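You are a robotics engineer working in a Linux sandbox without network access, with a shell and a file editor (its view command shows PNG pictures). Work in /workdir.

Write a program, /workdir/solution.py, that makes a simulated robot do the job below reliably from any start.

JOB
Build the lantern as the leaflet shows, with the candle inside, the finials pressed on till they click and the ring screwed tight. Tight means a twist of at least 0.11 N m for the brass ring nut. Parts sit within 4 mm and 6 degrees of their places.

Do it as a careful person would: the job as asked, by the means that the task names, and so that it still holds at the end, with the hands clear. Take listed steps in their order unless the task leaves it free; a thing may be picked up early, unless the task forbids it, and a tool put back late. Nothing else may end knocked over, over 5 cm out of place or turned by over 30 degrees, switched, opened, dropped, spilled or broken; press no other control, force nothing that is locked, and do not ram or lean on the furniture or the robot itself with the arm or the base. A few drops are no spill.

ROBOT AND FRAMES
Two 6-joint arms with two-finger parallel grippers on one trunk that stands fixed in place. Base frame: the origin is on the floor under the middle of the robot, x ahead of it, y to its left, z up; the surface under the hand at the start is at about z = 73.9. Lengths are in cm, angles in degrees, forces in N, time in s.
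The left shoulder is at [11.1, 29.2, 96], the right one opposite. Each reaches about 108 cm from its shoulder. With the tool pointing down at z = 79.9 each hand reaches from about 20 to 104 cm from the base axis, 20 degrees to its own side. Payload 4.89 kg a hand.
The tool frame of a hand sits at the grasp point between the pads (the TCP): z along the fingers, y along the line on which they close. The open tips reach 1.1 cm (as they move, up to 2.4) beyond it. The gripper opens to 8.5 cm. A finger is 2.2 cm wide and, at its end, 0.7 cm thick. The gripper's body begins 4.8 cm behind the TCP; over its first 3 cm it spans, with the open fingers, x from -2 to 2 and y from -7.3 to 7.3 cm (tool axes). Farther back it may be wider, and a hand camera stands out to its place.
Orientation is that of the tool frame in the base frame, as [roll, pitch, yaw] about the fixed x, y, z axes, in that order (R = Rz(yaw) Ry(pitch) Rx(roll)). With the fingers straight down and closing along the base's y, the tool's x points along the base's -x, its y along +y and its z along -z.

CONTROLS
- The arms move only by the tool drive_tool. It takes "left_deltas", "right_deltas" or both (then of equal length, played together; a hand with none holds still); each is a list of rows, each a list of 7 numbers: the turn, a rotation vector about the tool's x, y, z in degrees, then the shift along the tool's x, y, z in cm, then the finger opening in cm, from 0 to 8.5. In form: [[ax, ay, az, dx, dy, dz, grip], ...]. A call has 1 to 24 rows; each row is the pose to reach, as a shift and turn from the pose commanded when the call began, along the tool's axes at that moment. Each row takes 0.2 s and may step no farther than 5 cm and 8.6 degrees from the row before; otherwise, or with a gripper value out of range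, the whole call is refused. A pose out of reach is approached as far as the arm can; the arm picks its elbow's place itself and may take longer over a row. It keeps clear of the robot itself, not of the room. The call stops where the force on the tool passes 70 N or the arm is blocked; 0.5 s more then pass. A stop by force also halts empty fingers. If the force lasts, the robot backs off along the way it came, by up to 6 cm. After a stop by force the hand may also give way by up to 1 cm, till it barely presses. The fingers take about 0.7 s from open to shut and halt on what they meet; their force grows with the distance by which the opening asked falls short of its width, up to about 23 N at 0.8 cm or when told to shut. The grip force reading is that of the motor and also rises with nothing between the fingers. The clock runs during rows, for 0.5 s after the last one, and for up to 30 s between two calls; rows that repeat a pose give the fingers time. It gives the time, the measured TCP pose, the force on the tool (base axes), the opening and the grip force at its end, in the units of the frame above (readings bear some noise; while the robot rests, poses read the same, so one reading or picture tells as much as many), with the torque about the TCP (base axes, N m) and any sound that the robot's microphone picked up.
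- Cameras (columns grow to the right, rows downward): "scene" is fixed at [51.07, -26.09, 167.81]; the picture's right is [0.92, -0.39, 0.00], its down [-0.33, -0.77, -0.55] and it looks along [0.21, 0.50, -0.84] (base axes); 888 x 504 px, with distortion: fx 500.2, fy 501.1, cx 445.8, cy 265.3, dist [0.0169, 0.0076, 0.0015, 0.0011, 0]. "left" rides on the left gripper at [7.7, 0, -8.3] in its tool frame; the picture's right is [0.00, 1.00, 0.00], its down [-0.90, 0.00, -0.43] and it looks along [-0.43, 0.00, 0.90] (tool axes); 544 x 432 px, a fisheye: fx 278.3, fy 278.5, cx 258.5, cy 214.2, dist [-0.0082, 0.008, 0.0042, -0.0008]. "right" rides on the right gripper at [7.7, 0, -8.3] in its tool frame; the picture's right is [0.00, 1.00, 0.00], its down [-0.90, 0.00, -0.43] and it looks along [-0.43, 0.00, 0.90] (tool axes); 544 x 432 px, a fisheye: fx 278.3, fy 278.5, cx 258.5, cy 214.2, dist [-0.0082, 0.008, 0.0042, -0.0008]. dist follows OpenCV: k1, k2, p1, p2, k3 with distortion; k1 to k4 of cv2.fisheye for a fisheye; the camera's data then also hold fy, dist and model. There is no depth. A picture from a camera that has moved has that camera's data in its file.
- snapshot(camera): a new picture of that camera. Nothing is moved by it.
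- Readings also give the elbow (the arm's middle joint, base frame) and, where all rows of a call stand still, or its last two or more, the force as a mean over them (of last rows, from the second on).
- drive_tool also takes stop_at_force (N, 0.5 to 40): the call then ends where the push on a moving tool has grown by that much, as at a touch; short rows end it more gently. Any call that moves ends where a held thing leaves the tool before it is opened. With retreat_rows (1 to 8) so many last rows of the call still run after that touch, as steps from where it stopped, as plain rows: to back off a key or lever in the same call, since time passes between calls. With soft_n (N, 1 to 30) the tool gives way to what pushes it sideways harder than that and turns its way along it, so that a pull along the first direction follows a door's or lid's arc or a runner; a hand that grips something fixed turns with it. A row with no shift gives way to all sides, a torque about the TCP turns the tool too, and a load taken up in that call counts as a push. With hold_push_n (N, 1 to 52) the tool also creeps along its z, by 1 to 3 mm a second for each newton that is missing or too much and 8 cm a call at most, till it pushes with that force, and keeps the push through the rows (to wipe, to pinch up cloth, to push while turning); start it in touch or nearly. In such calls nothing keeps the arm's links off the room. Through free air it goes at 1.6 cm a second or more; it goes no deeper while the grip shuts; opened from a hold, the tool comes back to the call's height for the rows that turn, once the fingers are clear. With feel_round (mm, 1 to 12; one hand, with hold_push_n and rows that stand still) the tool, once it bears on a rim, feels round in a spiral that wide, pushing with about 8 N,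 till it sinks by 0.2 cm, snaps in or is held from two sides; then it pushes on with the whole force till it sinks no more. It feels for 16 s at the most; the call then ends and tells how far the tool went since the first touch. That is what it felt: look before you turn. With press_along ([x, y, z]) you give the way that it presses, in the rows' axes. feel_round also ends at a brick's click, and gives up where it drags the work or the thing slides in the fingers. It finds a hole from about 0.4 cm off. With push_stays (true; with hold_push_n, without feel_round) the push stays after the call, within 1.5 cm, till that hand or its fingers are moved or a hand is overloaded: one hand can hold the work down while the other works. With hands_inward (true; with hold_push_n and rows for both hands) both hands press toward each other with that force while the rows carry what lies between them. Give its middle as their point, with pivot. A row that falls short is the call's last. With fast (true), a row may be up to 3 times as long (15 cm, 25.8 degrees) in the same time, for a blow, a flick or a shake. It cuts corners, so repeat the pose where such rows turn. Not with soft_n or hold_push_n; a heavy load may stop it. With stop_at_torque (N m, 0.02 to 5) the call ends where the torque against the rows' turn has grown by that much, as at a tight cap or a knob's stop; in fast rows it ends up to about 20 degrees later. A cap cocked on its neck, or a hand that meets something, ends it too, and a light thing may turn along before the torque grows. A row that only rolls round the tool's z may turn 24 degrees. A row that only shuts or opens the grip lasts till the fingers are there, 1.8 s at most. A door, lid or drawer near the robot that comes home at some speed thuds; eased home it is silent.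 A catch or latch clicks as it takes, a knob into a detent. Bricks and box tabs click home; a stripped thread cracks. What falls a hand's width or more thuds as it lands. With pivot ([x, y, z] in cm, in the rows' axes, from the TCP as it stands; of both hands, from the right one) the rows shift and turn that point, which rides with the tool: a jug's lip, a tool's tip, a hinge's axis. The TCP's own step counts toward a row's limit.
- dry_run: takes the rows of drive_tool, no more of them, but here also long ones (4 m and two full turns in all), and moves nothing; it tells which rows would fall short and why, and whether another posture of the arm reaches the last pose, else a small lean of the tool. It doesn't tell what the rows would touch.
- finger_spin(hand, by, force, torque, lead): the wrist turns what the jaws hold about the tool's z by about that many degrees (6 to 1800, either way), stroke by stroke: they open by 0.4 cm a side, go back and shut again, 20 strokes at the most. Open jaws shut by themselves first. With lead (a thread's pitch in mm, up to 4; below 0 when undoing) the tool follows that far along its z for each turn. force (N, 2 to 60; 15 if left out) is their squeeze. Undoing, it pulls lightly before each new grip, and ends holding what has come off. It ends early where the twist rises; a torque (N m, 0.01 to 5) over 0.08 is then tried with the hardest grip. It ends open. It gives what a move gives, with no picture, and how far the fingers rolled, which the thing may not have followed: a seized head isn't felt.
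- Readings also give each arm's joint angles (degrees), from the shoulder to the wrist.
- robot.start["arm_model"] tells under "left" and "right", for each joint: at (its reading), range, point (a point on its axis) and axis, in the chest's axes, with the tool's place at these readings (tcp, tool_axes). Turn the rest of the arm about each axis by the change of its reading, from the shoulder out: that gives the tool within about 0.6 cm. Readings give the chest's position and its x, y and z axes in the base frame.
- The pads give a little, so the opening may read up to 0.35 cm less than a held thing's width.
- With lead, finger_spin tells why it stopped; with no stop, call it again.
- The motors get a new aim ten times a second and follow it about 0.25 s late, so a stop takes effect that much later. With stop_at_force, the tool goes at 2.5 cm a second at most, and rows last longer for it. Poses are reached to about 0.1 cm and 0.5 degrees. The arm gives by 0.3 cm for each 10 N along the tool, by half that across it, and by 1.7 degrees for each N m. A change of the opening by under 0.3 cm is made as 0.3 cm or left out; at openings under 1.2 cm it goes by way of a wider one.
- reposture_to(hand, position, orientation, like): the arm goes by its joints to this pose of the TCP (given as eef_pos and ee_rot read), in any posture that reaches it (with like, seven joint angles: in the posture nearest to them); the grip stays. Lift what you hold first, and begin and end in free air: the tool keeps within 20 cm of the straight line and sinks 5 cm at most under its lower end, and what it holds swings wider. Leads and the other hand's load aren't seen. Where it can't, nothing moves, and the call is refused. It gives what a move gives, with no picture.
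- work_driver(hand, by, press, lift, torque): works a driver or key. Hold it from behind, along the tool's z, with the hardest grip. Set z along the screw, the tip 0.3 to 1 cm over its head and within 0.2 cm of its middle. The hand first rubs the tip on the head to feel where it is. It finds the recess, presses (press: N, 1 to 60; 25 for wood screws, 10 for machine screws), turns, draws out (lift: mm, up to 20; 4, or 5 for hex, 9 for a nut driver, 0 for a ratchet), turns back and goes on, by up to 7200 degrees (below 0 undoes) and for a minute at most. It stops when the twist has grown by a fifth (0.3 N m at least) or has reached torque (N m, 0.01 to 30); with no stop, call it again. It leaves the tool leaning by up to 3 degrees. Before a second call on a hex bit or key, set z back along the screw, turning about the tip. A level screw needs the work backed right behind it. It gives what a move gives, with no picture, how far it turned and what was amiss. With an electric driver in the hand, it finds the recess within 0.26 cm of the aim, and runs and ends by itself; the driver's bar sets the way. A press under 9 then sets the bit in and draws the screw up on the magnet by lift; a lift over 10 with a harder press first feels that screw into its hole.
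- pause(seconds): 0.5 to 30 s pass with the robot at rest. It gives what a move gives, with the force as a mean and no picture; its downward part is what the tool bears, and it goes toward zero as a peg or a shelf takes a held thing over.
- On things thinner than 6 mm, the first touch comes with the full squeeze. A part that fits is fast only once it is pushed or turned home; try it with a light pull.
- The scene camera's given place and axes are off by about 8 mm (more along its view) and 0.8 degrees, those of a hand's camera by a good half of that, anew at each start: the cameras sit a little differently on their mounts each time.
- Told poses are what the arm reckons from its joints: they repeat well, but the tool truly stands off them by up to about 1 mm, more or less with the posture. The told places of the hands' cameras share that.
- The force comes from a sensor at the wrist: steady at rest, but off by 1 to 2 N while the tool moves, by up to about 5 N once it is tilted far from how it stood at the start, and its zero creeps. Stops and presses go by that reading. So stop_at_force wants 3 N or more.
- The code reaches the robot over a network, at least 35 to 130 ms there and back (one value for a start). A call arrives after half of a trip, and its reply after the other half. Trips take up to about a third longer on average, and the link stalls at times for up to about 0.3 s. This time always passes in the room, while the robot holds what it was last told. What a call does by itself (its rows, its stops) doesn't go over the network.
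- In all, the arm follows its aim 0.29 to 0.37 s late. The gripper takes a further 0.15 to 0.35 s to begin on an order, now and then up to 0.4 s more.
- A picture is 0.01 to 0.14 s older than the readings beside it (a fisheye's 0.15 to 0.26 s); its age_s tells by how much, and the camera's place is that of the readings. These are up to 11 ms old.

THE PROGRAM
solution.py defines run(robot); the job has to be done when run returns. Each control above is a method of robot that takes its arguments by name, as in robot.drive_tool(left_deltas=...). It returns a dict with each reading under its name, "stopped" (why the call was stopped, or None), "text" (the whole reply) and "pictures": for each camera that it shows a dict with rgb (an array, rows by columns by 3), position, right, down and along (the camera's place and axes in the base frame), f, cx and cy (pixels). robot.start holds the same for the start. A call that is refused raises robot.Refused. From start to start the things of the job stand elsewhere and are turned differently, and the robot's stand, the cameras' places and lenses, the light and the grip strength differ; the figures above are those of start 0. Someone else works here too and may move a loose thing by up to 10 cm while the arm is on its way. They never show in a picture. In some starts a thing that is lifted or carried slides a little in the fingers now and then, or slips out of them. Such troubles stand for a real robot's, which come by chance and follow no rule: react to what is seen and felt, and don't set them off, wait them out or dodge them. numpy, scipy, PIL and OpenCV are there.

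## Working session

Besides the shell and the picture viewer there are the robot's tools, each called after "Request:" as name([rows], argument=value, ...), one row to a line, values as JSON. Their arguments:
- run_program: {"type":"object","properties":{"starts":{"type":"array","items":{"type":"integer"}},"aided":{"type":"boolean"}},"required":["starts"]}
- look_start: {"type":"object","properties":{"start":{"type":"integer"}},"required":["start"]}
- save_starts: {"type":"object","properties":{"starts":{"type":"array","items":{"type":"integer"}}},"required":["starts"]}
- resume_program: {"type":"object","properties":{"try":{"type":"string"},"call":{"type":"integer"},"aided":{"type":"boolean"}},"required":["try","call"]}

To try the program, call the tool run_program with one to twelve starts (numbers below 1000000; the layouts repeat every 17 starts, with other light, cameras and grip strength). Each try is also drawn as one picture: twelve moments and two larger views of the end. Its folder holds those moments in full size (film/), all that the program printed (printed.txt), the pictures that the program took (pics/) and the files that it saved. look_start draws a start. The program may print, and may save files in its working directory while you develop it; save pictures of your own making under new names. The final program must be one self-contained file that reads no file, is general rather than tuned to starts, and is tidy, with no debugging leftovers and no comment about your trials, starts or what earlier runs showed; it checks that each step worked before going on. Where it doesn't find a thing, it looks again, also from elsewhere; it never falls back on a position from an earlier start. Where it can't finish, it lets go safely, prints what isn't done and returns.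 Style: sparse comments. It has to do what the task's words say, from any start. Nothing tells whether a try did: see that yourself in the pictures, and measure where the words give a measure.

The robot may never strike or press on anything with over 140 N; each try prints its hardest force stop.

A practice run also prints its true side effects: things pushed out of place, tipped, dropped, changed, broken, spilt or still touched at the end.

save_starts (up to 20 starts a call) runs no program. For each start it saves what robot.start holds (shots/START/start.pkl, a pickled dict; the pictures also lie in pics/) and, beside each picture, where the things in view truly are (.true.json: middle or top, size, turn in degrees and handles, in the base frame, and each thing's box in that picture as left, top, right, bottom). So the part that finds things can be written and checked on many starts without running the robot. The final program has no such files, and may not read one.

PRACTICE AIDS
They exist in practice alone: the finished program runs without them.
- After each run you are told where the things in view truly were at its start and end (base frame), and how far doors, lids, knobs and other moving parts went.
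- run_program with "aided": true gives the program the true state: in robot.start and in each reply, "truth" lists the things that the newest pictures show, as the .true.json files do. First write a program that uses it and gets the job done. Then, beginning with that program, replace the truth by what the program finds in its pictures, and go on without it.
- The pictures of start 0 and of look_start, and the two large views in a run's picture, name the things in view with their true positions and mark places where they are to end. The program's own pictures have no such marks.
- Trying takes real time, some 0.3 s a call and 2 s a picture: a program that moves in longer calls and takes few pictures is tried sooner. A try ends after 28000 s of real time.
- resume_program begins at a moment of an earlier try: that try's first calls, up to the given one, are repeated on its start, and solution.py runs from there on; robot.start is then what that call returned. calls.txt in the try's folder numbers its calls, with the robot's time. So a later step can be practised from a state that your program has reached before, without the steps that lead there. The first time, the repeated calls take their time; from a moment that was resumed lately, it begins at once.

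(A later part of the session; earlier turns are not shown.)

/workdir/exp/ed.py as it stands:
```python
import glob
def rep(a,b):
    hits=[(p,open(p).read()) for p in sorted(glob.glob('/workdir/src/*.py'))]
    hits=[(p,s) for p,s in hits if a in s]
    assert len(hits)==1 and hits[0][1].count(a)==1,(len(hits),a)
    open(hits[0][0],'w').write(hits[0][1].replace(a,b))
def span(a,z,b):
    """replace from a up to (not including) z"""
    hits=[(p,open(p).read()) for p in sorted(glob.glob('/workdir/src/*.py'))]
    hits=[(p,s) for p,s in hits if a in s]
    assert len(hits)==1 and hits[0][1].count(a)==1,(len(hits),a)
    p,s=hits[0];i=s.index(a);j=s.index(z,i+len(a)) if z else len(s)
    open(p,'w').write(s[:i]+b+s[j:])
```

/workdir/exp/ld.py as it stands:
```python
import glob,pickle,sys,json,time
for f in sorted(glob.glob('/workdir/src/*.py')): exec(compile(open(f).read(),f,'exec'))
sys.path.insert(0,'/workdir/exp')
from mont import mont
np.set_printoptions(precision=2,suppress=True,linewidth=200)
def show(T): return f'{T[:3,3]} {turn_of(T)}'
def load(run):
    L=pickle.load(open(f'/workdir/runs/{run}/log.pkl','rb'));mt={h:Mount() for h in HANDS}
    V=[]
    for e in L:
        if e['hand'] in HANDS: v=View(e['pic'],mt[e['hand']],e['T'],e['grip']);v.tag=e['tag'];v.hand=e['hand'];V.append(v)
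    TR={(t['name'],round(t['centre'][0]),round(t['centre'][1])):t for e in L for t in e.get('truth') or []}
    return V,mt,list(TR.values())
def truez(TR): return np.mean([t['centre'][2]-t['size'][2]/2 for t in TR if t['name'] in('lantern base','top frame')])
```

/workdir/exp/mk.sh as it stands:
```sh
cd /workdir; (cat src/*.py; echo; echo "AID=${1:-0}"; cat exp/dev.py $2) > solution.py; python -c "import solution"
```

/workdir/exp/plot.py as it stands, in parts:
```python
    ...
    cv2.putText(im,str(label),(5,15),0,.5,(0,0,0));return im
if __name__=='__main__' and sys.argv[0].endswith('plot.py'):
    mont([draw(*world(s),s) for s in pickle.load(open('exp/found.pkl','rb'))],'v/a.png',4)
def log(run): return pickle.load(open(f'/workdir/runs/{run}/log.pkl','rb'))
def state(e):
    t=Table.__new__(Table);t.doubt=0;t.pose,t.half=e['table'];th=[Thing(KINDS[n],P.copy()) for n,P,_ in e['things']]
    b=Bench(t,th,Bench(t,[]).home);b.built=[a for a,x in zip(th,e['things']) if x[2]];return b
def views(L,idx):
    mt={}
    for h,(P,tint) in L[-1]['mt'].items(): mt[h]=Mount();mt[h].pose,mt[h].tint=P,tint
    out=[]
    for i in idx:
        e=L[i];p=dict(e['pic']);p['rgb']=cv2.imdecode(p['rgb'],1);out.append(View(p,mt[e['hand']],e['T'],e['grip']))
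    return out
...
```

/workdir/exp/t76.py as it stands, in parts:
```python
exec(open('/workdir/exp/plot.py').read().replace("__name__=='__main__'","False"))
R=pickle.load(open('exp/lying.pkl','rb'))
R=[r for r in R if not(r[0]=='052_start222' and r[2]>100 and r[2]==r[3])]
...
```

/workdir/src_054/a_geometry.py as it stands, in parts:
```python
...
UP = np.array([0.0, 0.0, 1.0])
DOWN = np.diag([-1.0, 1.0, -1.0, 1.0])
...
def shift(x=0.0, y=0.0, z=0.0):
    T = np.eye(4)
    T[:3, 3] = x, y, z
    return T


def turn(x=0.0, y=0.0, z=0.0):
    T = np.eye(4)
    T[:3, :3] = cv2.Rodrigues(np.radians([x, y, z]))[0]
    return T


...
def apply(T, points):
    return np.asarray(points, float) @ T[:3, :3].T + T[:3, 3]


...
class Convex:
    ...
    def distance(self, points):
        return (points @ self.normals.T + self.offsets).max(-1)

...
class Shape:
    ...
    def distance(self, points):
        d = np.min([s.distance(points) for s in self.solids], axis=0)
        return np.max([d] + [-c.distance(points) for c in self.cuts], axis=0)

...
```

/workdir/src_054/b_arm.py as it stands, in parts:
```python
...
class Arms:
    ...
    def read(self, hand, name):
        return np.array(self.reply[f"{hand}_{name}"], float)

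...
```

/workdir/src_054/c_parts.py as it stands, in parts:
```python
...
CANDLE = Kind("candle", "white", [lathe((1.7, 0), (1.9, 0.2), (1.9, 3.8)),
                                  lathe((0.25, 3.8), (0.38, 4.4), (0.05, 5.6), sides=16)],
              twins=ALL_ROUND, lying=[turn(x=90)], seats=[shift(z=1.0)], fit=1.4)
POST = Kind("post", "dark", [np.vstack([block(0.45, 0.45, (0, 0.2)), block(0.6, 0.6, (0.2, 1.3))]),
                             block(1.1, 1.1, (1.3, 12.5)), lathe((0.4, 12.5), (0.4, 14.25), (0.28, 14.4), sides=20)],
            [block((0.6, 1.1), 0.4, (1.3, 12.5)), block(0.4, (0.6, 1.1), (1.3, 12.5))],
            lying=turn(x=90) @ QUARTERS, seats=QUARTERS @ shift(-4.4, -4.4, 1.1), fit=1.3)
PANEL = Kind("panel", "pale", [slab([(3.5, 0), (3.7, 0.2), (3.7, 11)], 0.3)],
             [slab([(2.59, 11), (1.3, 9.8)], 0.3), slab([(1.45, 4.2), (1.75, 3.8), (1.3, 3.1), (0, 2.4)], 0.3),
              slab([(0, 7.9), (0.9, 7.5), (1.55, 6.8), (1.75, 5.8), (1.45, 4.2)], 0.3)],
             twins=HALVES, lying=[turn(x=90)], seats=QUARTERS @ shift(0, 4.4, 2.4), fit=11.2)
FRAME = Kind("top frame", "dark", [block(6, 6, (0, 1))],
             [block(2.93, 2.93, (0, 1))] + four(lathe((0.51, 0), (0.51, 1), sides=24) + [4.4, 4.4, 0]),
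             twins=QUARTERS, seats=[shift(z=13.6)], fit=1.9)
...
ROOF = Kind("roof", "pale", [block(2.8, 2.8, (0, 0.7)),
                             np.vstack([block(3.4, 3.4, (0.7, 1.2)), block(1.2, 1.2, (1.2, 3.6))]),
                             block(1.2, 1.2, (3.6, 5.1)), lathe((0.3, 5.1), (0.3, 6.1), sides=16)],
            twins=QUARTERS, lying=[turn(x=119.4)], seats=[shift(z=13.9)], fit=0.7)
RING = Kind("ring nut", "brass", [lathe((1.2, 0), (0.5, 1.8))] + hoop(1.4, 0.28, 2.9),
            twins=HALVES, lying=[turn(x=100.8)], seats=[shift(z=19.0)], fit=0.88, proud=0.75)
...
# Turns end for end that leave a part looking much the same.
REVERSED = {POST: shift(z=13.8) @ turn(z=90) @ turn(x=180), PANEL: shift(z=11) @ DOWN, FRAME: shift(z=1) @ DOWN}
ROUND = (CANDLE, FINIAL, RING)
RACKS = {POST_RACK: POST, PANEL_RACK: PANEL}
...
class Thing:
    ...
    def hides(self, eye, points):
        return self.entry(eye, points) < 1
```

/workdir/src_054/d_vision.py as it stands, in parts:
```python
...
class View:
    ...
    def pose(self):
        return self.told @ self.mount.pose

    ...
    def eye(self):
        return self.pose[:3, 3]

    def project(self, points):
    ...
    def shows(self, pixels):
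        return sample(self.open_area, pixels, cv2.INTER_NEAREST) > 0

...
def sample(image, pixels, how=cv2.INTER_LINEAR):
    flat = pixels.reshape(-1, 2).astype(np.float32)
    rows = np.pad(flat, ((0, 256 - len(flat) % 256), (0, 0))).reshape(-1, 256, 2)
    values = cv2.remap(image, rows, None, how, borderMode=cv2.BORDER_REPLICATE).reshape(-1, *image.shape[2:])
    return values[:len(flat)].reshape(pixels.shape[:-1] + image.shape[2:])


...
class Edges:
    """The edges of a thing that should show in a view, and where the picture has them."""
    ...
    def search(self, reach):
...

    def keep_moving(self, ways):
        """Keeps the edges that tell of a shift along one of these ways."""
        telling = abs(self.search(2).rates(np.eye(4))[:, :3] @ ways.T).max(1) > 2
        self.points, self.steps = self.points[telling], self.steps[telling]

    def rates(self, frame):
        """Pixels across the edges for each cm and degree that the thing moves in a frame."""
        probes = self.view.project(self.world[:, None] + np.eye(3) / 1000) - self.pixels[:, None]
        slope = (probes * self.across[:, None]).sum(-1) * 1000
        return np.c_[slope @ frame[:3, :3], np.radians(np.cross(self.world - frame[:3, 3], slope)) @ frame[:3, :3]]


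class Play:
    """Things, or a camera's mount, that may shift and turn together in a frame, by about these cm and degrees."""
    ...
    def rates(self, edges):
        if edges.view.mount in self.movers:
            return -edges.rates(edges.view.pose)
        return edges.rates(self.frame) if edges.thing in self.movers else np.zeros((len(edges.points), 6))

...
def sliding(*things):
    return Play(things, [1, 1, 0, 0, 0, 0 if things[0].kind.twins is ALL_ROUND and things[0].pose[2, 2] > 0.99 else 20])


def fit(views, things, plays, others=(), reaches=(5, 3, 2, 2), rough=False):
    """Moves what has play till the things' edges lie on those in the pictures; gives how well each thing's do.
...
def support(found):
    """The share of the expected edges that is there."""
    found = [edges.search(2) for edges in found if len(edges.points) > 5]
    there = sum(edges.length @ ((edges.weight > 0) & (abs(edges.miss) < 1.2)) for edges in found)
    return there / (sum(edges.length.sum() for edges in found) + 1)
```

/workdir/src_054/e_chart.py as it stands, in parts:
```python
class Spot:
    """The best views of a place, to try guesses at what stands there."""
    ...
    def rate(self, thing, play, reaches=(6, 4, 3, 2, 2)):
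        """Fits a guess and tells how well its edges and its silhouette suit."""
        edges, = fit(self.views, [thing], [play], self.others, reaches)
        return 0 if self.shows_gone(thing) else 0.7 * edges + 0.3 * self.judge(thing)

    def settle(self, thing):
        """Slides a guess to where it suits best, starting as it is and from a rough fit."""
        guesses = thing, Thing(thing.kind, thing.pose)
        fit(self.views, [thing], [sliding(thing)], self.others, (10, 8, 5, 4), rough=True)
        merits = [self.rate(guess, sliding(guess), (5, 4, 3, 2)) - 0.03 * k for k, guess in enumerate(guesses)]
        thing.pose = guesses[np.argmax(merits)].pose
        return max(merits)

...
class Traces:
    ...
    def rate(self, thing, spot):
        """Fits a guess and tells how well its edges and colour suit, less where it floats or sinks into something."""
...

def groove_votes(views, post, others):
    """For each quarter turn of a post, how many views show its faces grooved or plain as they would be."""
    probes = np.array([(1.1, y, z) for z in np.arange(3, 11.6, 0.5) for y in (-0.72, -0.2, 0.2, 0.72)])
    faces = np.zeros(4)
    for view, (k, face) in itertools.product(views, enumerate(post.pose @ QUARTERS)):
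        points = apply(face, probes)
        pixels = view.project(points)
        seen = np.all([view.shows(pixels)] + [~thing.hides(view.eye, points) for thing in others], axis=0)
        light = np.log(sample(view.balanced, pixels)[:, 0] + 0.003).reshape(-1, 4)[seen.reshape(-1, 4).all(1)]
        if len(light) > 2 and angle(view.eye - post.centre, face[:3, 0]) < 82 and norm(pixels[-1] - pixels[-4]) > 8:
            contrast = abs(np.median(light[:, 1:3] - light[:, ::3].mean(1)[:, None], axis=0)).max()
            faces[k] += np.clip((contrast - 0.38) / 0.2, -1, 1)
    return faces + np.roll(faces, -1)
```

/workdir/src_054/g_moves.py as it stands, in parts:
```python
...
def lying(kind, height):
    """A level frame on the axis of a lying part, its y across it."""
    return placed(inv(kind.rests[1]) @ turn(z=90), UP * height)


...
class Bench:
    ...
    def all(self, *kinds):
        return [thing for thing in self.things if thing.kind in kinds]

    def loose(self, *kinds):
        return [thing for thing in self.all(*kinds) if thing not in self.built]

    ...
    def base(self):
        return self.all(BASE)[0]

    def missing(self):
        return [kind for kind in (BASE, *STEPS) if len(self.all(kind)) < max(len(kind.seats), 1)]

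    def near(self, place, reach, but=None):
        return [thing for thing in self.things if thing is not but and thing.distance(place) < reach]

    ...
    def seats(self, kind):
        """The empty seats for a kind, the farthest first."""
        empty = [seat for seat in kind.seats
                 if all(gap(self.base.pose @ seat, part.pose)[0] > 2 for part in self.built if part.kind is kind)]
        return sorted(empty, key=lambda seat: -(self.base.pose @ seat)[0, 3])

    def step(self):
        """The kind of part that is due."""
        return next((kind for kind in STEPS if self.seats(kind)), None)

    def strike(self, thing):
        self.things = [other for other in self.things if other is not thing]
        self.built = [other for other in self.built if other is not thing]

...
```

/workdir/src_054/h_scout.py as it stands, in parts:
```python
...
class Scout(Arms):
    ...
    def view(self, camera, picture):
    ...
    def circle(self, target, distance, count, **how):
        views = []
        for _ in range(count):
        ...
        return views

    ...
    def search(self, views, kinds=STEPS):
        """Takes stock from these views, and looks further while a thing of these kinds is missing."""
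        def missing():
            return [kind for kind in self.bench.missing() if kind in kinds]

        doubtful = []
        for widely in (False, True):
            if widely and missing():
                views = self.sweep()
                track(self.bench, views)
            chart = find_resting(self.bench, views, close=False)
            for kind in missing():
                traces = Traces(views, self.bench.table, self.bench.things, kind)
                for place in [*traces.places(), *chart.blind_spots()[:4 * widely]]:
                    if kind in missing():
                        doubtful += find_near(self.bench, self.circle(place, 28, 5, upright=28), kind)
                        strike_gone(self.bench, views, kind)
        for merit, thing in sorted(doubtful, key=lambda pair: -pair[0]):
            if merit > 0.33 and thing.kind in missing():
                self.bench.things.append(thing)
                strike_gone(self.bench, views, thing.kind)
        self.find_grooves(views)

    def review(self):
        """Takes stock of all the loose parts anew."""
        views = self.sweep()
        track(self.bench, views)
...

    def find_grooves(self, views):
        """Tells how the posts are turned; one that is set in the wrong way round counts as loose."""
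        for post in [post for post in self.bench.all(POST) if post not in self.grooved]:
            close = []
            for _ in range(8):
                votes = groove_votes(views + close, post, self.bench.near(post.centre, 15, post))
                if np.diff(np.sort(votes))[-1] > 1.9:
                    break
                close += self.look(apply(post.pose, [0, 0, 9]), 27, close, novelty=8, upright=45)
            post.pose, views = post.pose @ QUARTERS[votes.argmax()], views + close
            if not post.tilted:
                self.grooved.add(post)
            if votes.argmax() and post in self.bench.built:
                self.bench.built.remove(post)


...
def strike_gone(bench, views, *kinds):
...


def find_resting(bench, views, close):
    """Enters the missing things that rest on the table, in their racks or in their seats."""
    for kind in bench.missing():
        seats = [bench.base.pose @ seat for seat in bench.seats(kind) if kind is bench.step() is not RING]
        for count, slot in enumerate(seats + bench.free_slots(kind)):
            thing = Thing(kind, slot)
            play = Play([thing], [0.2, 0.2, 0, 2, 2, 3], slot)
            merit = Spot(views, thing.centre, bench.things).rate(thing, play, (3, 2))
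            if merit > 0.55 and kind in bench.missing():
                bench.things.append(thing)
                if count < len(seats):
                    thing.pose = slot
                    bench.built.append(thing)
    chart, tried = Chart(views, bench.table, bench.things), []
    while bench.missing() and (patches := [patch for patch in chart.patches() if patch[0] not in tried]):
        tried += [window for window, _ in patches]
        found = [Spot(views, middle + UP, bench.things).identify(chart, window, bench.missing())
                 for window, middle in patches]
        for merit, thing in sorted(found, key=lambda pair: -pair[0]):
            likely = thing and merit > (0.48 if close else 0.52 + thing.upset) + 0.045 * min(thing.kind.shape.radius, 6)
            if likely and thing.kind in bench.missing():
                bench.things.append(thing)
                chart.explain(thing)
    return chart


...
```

```bash
cd /workdir && cat > exp/t77.py <<'E'
exec(open('/workdir/exp/plot.py').read().replace("__name__=='__main__'","False"))
R=pickle.load(open('exp/lying.pkl','rb'))
REVERSED[CANDLE]=shift(z=3.8)@DOWN
for run,n,i,j,k,L in R:
    if n!='candle': continue
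    e=L[-2];b=state(e);part=b.things[k];V=views(L,range(len(L)-1))
    others=b.near(part.centre,15,part)
    VV=Spot(V[:-1],part.centre,others).views if len(V)>1 else []
    print(run,i)
    for v in VV+V[-1:]:
        if v is V[-1]: Spot([v],part.centre,others).settle(part)
        o=[]
        for pose in(part.pose,part.pose@REVERSED[CANDLE]):
            pts=apply(pose,[[0,0,z] for z in(4.2,4.5,4.8)]);px=v.project(pts)
            c=sample(v.balanced,px)+.002;h=np.median(np.log(c[:,:2]/c[:,1:]),0)
            hid=Thing(CANDLE,pose@REVERSED[CANDLE]).hides(v.eye,pts).mean()
            o.append(f'{np.round(h,2)} hid{hid:.1f} sh{v.shows(px).mean():.1f}')
        print('   ',*o)
E
python exp/t77.py
```

```text
036_start18 26
    [1.01 1.83] hid0.0 sh1.0 [0.1  0.06] hid0.0 sh1.0
    [0.98 1.81] hid0.0 sh1.0 [0.11 0.27] hid0.3 sh1.0
    [0.91 1.75] hid0.0 sh1.0 [0.1  0.08] hid0.3 sh1.0
    [0.88 1.66] hid0.0 sh1.0 [0.17 0.07] hid0.0 sh1.0
    [0.74 0.95] hid0.0 sh0.0 [0.11 0.05] hid0.0 sh1.0
    [0.57 0.82] hid0.3 sh1.0 [0.06 0.23] hid0.0 sh1.0
    [1.03 2.11] hid0.0 sh1.0 [0.39 0.62] hid1.0 sh1.0
041_start47 27
    [1.11 2.02] hid0.0 sh1.0 [0.46 0.41] hid0.0 sh1.0
    [1.05 1.87] hid0.0 sh1.0 [0.49 0.41] hid0.0 sh1.0
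    [0.96 1.77] hid0.0 sh1.0 [0.47 0.42] hid0.0 sh1.0
    [0.94 1.84] hid0.0 sh1.0 [0.22 0.36] hid0.7 sh1.0
    [0.96 1.8 ] hid0.0 sh1.0 [0.32 0.37] hid0.3 sh1.0
    [0.38 0.6 ] hid0.7 sh1.0 [0.19 0.38] hid0.0 sh1.0
    [0.42 0.66] hid0.3 sh1.0 [0.2  0.13] hid0.0 sh1.0
041_start47 28
    [0.67 1.26] hid0.0 sh1.0 [0.31 0.47] hid1.0 sh1.0
054_start238 34
    [0.58 0.42] hid0.0 sh1.0 [0.86 1.78] hid0.0 sh1.0
    [0.65 0.51] hid0.0 sh1.0 [0.78 1.68] hid0.0 sh1.0
    [0.64 0.49] hid0.0 sh1.0 [0.85 1.53] hid0.0 sh1.0
    [0.7 0.5] hid0.0 sh1.0 [0.85 1.67] hid0.3 sh1.0
    [0.57 0.59] hid0.0 sh1.0 [0.63 1.04] hid0.3 sh1.0
    [0.89 0.7 ] hid0.0 sh1.0 [0.89 1.71] hid0.0 sh1.0
    [0.4  0.61] hid0.0 sh1.0 [0.37 0.58] hid1.0 sh1.0
054_start238 35
    [0.22 0.51] hid0.0 sh1.0 [0.26 0.26] hid1.0 sh1.0
054_start238 67
    [0.93 1.83] hid0.0 sh1.0 [-0.04 -0.02] hid0.0 sh1.0
    [1.03 1.83] hid0.0 sh1.0 [0.3  0.48] hid0.7 sh1.0
    [0.96 1.79] hid0.0 sh1.0 [-0.03 -0.01] hid0.0 sh1.0
    [0.83 1.47] hid0.0 sh1.0 [ 0.01 -0.  ] hid0.0 sh1.0
    [0.41 0.55] hid0.7 sh1.0 [-0.01  0.13] hid0.0 sh1.0
    [0.34 0.36] hid0.7 sh1.0 [-0.09  0.03] hid0.0 sh1.0
    [1.01 1.86] hid0.0 sh1.0 [0.31 0.54] hid1.0 sh1.0
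```

```bash
cd /workdir && cat > exp/t78.py <<'E'
exec(open('/workdir/exp/plot.py').read().replace("__name__=='__main__'","False"))
import glob
for f in sorted(glob.glob('runs/05[34]*/log.pkl')):
    run=f.split('/')[1];L=log(run);i=0;n=0
    while i<len(L):
        e=L[i];j=i
        while j<len(L) and L[j]['tag']=='look': j+=1
        if j>i and i>20 and n<7:
            b=state(L[min(j-1,i+1)]);kind=b.step();have=kind is None
            if have: kind=ROOF;[b.strike(t) for t in b.all(ROOF)]
            if kind is not RING:
                n+=1;out=[]
                for a in [i]+list(range(i+4,min(j,i+14),5)):
                    V=views(L,range(a,min(a+(4 if a==i else 5),j)));r=[]
                    for seat in b.seats(kind):
                        t=Thing(kind,b.base.pose@seat);sp=Spot(V,t.centre,[x for x in b.things if x.kind is not kind or x in b.built])
                        r.append((round(sp.rate(t,Play([t],[.2,.2,0,2,2,3],t.pose),(3,2)),2),len(sp.views)))
                    out.append('%.2f/%d'%max(r))
                print(run,i,kind.name,'HAVE' if have else '',out)
        i=j+1
E
python exp/t78.py
```

```text
053_start222 37 panel  ['0.18/4']
053_start222 67 finial  ['0.61/3']
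053_start222 77 roof HAVE ['0.88/3']
053_start230 45 post  ['0.00/4', '0.16/2', '0.00/5']
053_start230 69 post  ['0.00/4']
053_start230 82 post  ['0.18/0']
053_start230 122 roof  ['0.00/1']
053_start230 132 roof HAVE ['0.88/3']
053_start233 42 panel  ['0.23/4', '0.32/5']
053_start233 59 top frame  ['0.00/3', '0.18/0']
053_start233 82 finial  ['0.11/2', '0.24/1']
053_start233 91 finial  ['0.10/2', '0.15/1', '0.18/0']
053_start233 105 finial  ['0.09/2', '0.16/1']
053_start233 114 finial  ['0.10/2', '0.15/1']
053_start233 123 finial  ['0.09/2', '0.18/1']
053_start234 66 finial  ['0.00/2']
053_start234 93 roof HAVE ['0.89/3']
053_start235 69 finial  ['0.07/4', '0.14/3']
053_start235 171 roof HAVE ['0.82/3']
053_start236 24 post  ['0.18/0', '0.18/0', '0.18/0']
053_start236 41 post  ['0.18/0']
053_start236 56 post  ['0.18/0']
053_start236 63 post  ['0.18/0', '0.00/2', '0.00/2']
053_start236 156 post  ['0.00/2', '0.18/0', '0.18/0']
053_start236 175 post  ['0.00/1', '0.00/1', '0.18/0']
053_start236 189 post  ['0.00/3', '0.00/2', '0.00/2']
054_start237 33 post  ['0.00/4', '0.00/5', '0.00/4']
054_start237 50 post  ['0.09/4', '0.00/5', '0.19/1']
054_start237 78 post  ['0.00/3', '0.00/1', '0.22/1']
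054_start238 25 candle  ['0.22/4', '0.18/5']
054_start238 58 candle  ['0.21/3', '0.24/3']
054_start238 71 post  ['0.26/4', '0.00/5', '0.00/5']
054_start238 91 post  ['0.00/4', '0.11/2']
054_start238 122 top frame  ['0.00/4']
054_start238 127 top frame  ['0.00/4', '0.00/4']
054_start238 148 finial  ['0.13/2', '0.12/3', '0.11/2']
054_start240 31 post  ['0.00/4', '0.00/5', '0.00/5']
054_start240 51 panel  ['0.16/4']
054_start240 68 top frame  ['0.00/2']
054_start240 96 roof  ['0.32/4', '0.24/4']
054_start240 107 roof  ['0.27/3', '0.18/0']
054_start240 123 roof HAVE ['0.91/3']
054_start241 33 post  ['0.00/4', '0.00/5', '0.00/4']
054_start241 49 panel  ['0.20/3']
054_start241 65 top frame  ['0.00/4']
054_start241 70 top frame  ['0.00/4']
054_start241 95 roof  ['0.36/1']
054_start241 100 roof  ['0.48/1', '0.57/1']
054_start242 37 post  ['0.00/4', '0.00/3', '0.00/3']
054_start242 57 panel  ['0.23/4']
054_start242 74 top frame  ['0.00/4', '0.00/3', '0.41/1']
054_start243 27 post  ['0.00/4', '0.00/5', '0.00/5']
054_start243 47 post  ['0.22/1']
054_start243 64 panel  ['0.24/3']
054_start243 78 top frame  ['0.00/4', '0.00/5']
054_start243 108 roof  ['0.25/4', '0.30/2', '0.25/2']
```

```bash
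cd /workdir && python - <<'E'
exec(open('/workdir/exp/ed.py').read())
rep('''            play = Play([thing], [0.2, 0.2, 0, 2, 2, 3], slot)
            merit = Spot(views, thing.centre, bench.things).rate(thing, play, (3, 2))
            if merit > 0.55 and kind in bench.missing():
''','''            spot = Spot(views, thing.centre, bench.things)
            merit = spot.rate(thing, Play([thing], [0.2, 0.2, 0, 2, 2, 3], slot), (3, 2))
            if merit > 0.55 and kind in bench.missing() and (len(spot.views) > 1 or count >= len(seats)):
''')
rep('''REVERSED = {POST: shift(z=13.8) @ turn(z=90) @ turn(x=180), PANEL: shift(z=11) @ DOWN, FRAME: shift(z=1) @ DOWN}
''','''REVERSED = {POST: shift(z=13.8) @ turn(z=90) @ turn(x=180), PANEL: shift(z=11) @ DOWN, FRAME: shift(z=1) @ DOWN,
            CANDLE: shift(z=3.8) @ DOWN}
''')
rep('''        doubtful = []
        for widely''','''        doubtful, known = [], list(self.bench.things)
        for widely''')
rep('''                strike_gone(self.bench, views, thing.kind)
        self.find_grooves(views)
''','''                strike_gone(self.bench, views, thing.kind)
        for part in self.bench.loose(CANDLE, POST):
            if part.upset and part not in known:
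                self.find_ends(part)
        self.find_grooves(views)
''')
rep('''    def find_grooves(self, views):
''','''    def find_ends(self, part):
        """Tells which way round a fallen candle or post lies."""
        views, others = self.circle(part.centre, 26, 3, upright=24), self.bench.near(part.centre, 15, part)
        guesses = Thing(part.kind, part.pose), Thing(part.kind, part.pose @ REVERSED[part.kind])
        for guess in guesses:
            fit(views, [guess], [sliding(guess)], others, (6, 4, 3, 2))
        if ends_sign(views, guesses[1], others) > ends_sign(views, guesses[0], others):
            part.pose = guesses[1].pose

    def find_grooves(self, views):
''')
rep('''def groove_votes(''','''def ends_sign(views, part, others):
    """How well the views show a candle's flame, or a post's pin and foot, where they should be."""
    if part.kind is CANDLE:
        flame = apply(part.pose, np.outer([4.2, 4.5, 4.8], UP))
        colours = [sample(view.balanced, view.project(flame)) + 0.002 for view in views]
        return sum(np.maximum(np.log(colour[:, 1] / colour[:, 2]) - 1, 0).sum() for colour in colours)
    found = [Edges(view, part, others) for view in views]
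    for edges in found:
        edges.keep(abs(Thing(POST, REVERSED[POST]).distance(edges.points)) > 0.1)
    return support(found)


def groove_votes(''')
rep('''        telling = abs(self.search(2).rates(np.eye(4))[:, :3] @ ways.T).max(1) > 2
        self.points, self.steps = self.points[telling], self.steps[telling]
''','''        self.keep(abs(self.search(2).rates(np.eye(4))[:, :3] @ ways.T).max(1) > 2)
''')
rep('''    def keep_moving(self, ways):''','''    def keep(self, chosen):
        self.points, self.steps = self.points[chosen], self.steps[chosen]

    def keep_moving(self, ways):''')
E
python exp/lint.py; cat > exp/t79.py <<'E'
exec(open('/workdir/exp/plot.py').read().replace("__name__=='__main__'","False"))
R=pickle.load(open('exp/lying.pkl','rb'))
for run,n,i,j,k,L in R:
    if len(L)<4: continue
    e=L[-2];b=state(e);part=b.things[k];V=views(L,range(max(0,len(L)-20),len(L)-2))
    others=b.near(part.centre,15,part);V=Spot(V,part.centre,others).views[:3]
    G=Thing(part.kind,part.pose),Thing(part.kind,part.pose@REVERSED[part.kind])
    for g in G: fit(V,[g],[sliding(g)],others,(6,4,3,2))
    print(run[:3]+run[9:],n[0],*[round(ends_sign(V,g,others),2) for g in G],end=' | ')
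print(ends_sign([],G[0],[]),fit([],[g],[sliding(g)],others,(6,4,3,2)))
g.pose=shift(300,0,0)@g.pose;print(ends_sign(V,g,[]))
E
python exp/t79.py
```

```text
2187 lines; 0 over 120; max 120
03519 p 0.78 0.23 | 03618 c 7.82 0.0 | 03623 p 0.83 0.16 | 040117 p 0.83 0.24 | 040127 p 0.71 0.23 | 040127 p 0.73 0.24 | 04144 p 0.69 0.17 | 04144 p 0.83 0.16 | 04146 p 0.75 0.23 | 04147 c 8.04 0.0 | 04147 p 0.55 0.19 | 04148 p 0.91 0.33 | 044200 p 0.83 0.3 | 046214 p 0.85 0.29 | 049224 p 0.62 0.24 | 049224 p 0.79 0.2 | 049224 p 0.81 0.22 | 049225 p 0.87 0.2 | 051222 p 0.4 0.3 | 051222 p 0.62 0.28 | 051222 p 0.74 0.41 | 052222 p 0.71 0.29 | 052222 p 0.79 0.3 | 052222 p 0.88 0.26 | 052222 p 0.9 0.32 | 052222 p 0.84 0.31 | 052222 p 0.9 0.28 | 053230 p 0.91 0.27 | 053236 p 0.79 0.19 | 053236 p 0.58 0.12 | 053236 p 0.79 0.23 | 053236 p 0.75 0.26 | 054237 p 0.22 0.82 | 054238 c 0.0 5.42 | 054238 c 6.74 0.0 | 054238 p 0.79 0.31 | 054240 p 0.75 0.16 | 054241 p 0.9 0.26 | 054242 p 0.87 0.22 | 054243 p 0.8 0.2 | 0.0 [0.0]
0.0
```

```bash
cd /workdir && cat > exp/t80.py <<'E'
import glob,re,sys,collections
n=0;C=collections.Counter()
for f in sorted(glob.glob('runs/0[345]*/printed.txt')):
    run=f.split('/')[1]
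    if run<'034': continue
    t=open(f).read();blks=t.split('\nMOVE ')[1:]
    if not blks: continue
    n+=1;ok='FINISHED []' in t;o=[]
    for i,blk in enumerate(blks):
        if 'slipped out' in blk:
            kind=re.search(r'c\d+ (.*?) (left|right)',blk)[1];C[kind]+=1
            o.append(f"{i+1}{kind[:4]}{'(slid)' if 'SLID' in blk else ''}{'(ins)' if ' grip ' in blk.split('slipped out')[0] else ''}")
    if o or not ok: print(run[:3]+'_'+run[9:],'ok' if ok else 'FAIL','forced' if 'FORCED' in t else '',*o,end=' | ')
print(n,C)
E
python exp/t80.py
```

```text
035_18 FAIL forced 4post | 035_19 FAIL forced 14top  | 035_20 FAIL forced | 035_21 FAIL forced | 035_24 FAIL forced | 035_25 FAIL forced | 035_27 FAIL  | 036_19 FAIL forced | 036_21 FAIL forced | 036_23 FAIL forced | 036_24 ok forced 15fini 31ring | 036_25 ok forced 26ring | 039_105 ok  19roof | 039_110 ok  20roof | 039_111 ok  19ring | 040_115 ok  16fini | 040_117 ok  7post 22ring | 040_118 ok  9pane | 040_127 ok  4post | 041_44 ok forced 8post 27ring 29ring | 041_46 FAIL forced | 041_47 FAIL forced | 041_49 ok forced 1top  16top  27roof 34ring | 044_200 ok  5post | 044_201 ok  14fini | 044_204 ok  14fini | 044_43 ok  12top  | 044_45 ok  20roof | 046_206 ok  7pane 14fini | 046_214 ok  4post 11pane | 046_215 ok  22fini 24fini | 049_222 ok  8pane 13top  | 049_224 ok  4post 8post 18fini 20fini | 049_225 ok  4post | 049_228 FAIL  | 050_224 ok  21roof 22roof | 050_225 ok  1base 10pane 20roof | 050_228 ok  1top  | 051_221 ok  17fini(slid)(ins) | 051_222 FAIL  1base | 051_223 ok  14fini(slid) | 052_222 FAIL  9pane(slid) 10post 65post 79post 85post | 052_230 FAIL  | 053_233 FAIL  10pane(slid) | 053_236 ok  4post 10post(slid) 20fini 29ring | 054_237 FAIL forced | 054_238 FAIL forced | 054_241 FAIL forced | 054_242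 FAIL forced 7post | 054_243 FAIL forced | 99 Counter({'post': 16, 'finial': 12, 'ring nut': 8, 'roof': 7, 'panel': 7, 'top frame': 6, 'base': 2})
```

```bash
cd /workdir && sh exp/mk.sh 0 && rm -rf src_054 && cp -r src src_055 && df -h . | tail -1
```

```text
/dev/vda        252G   15G   67G  19% /
```

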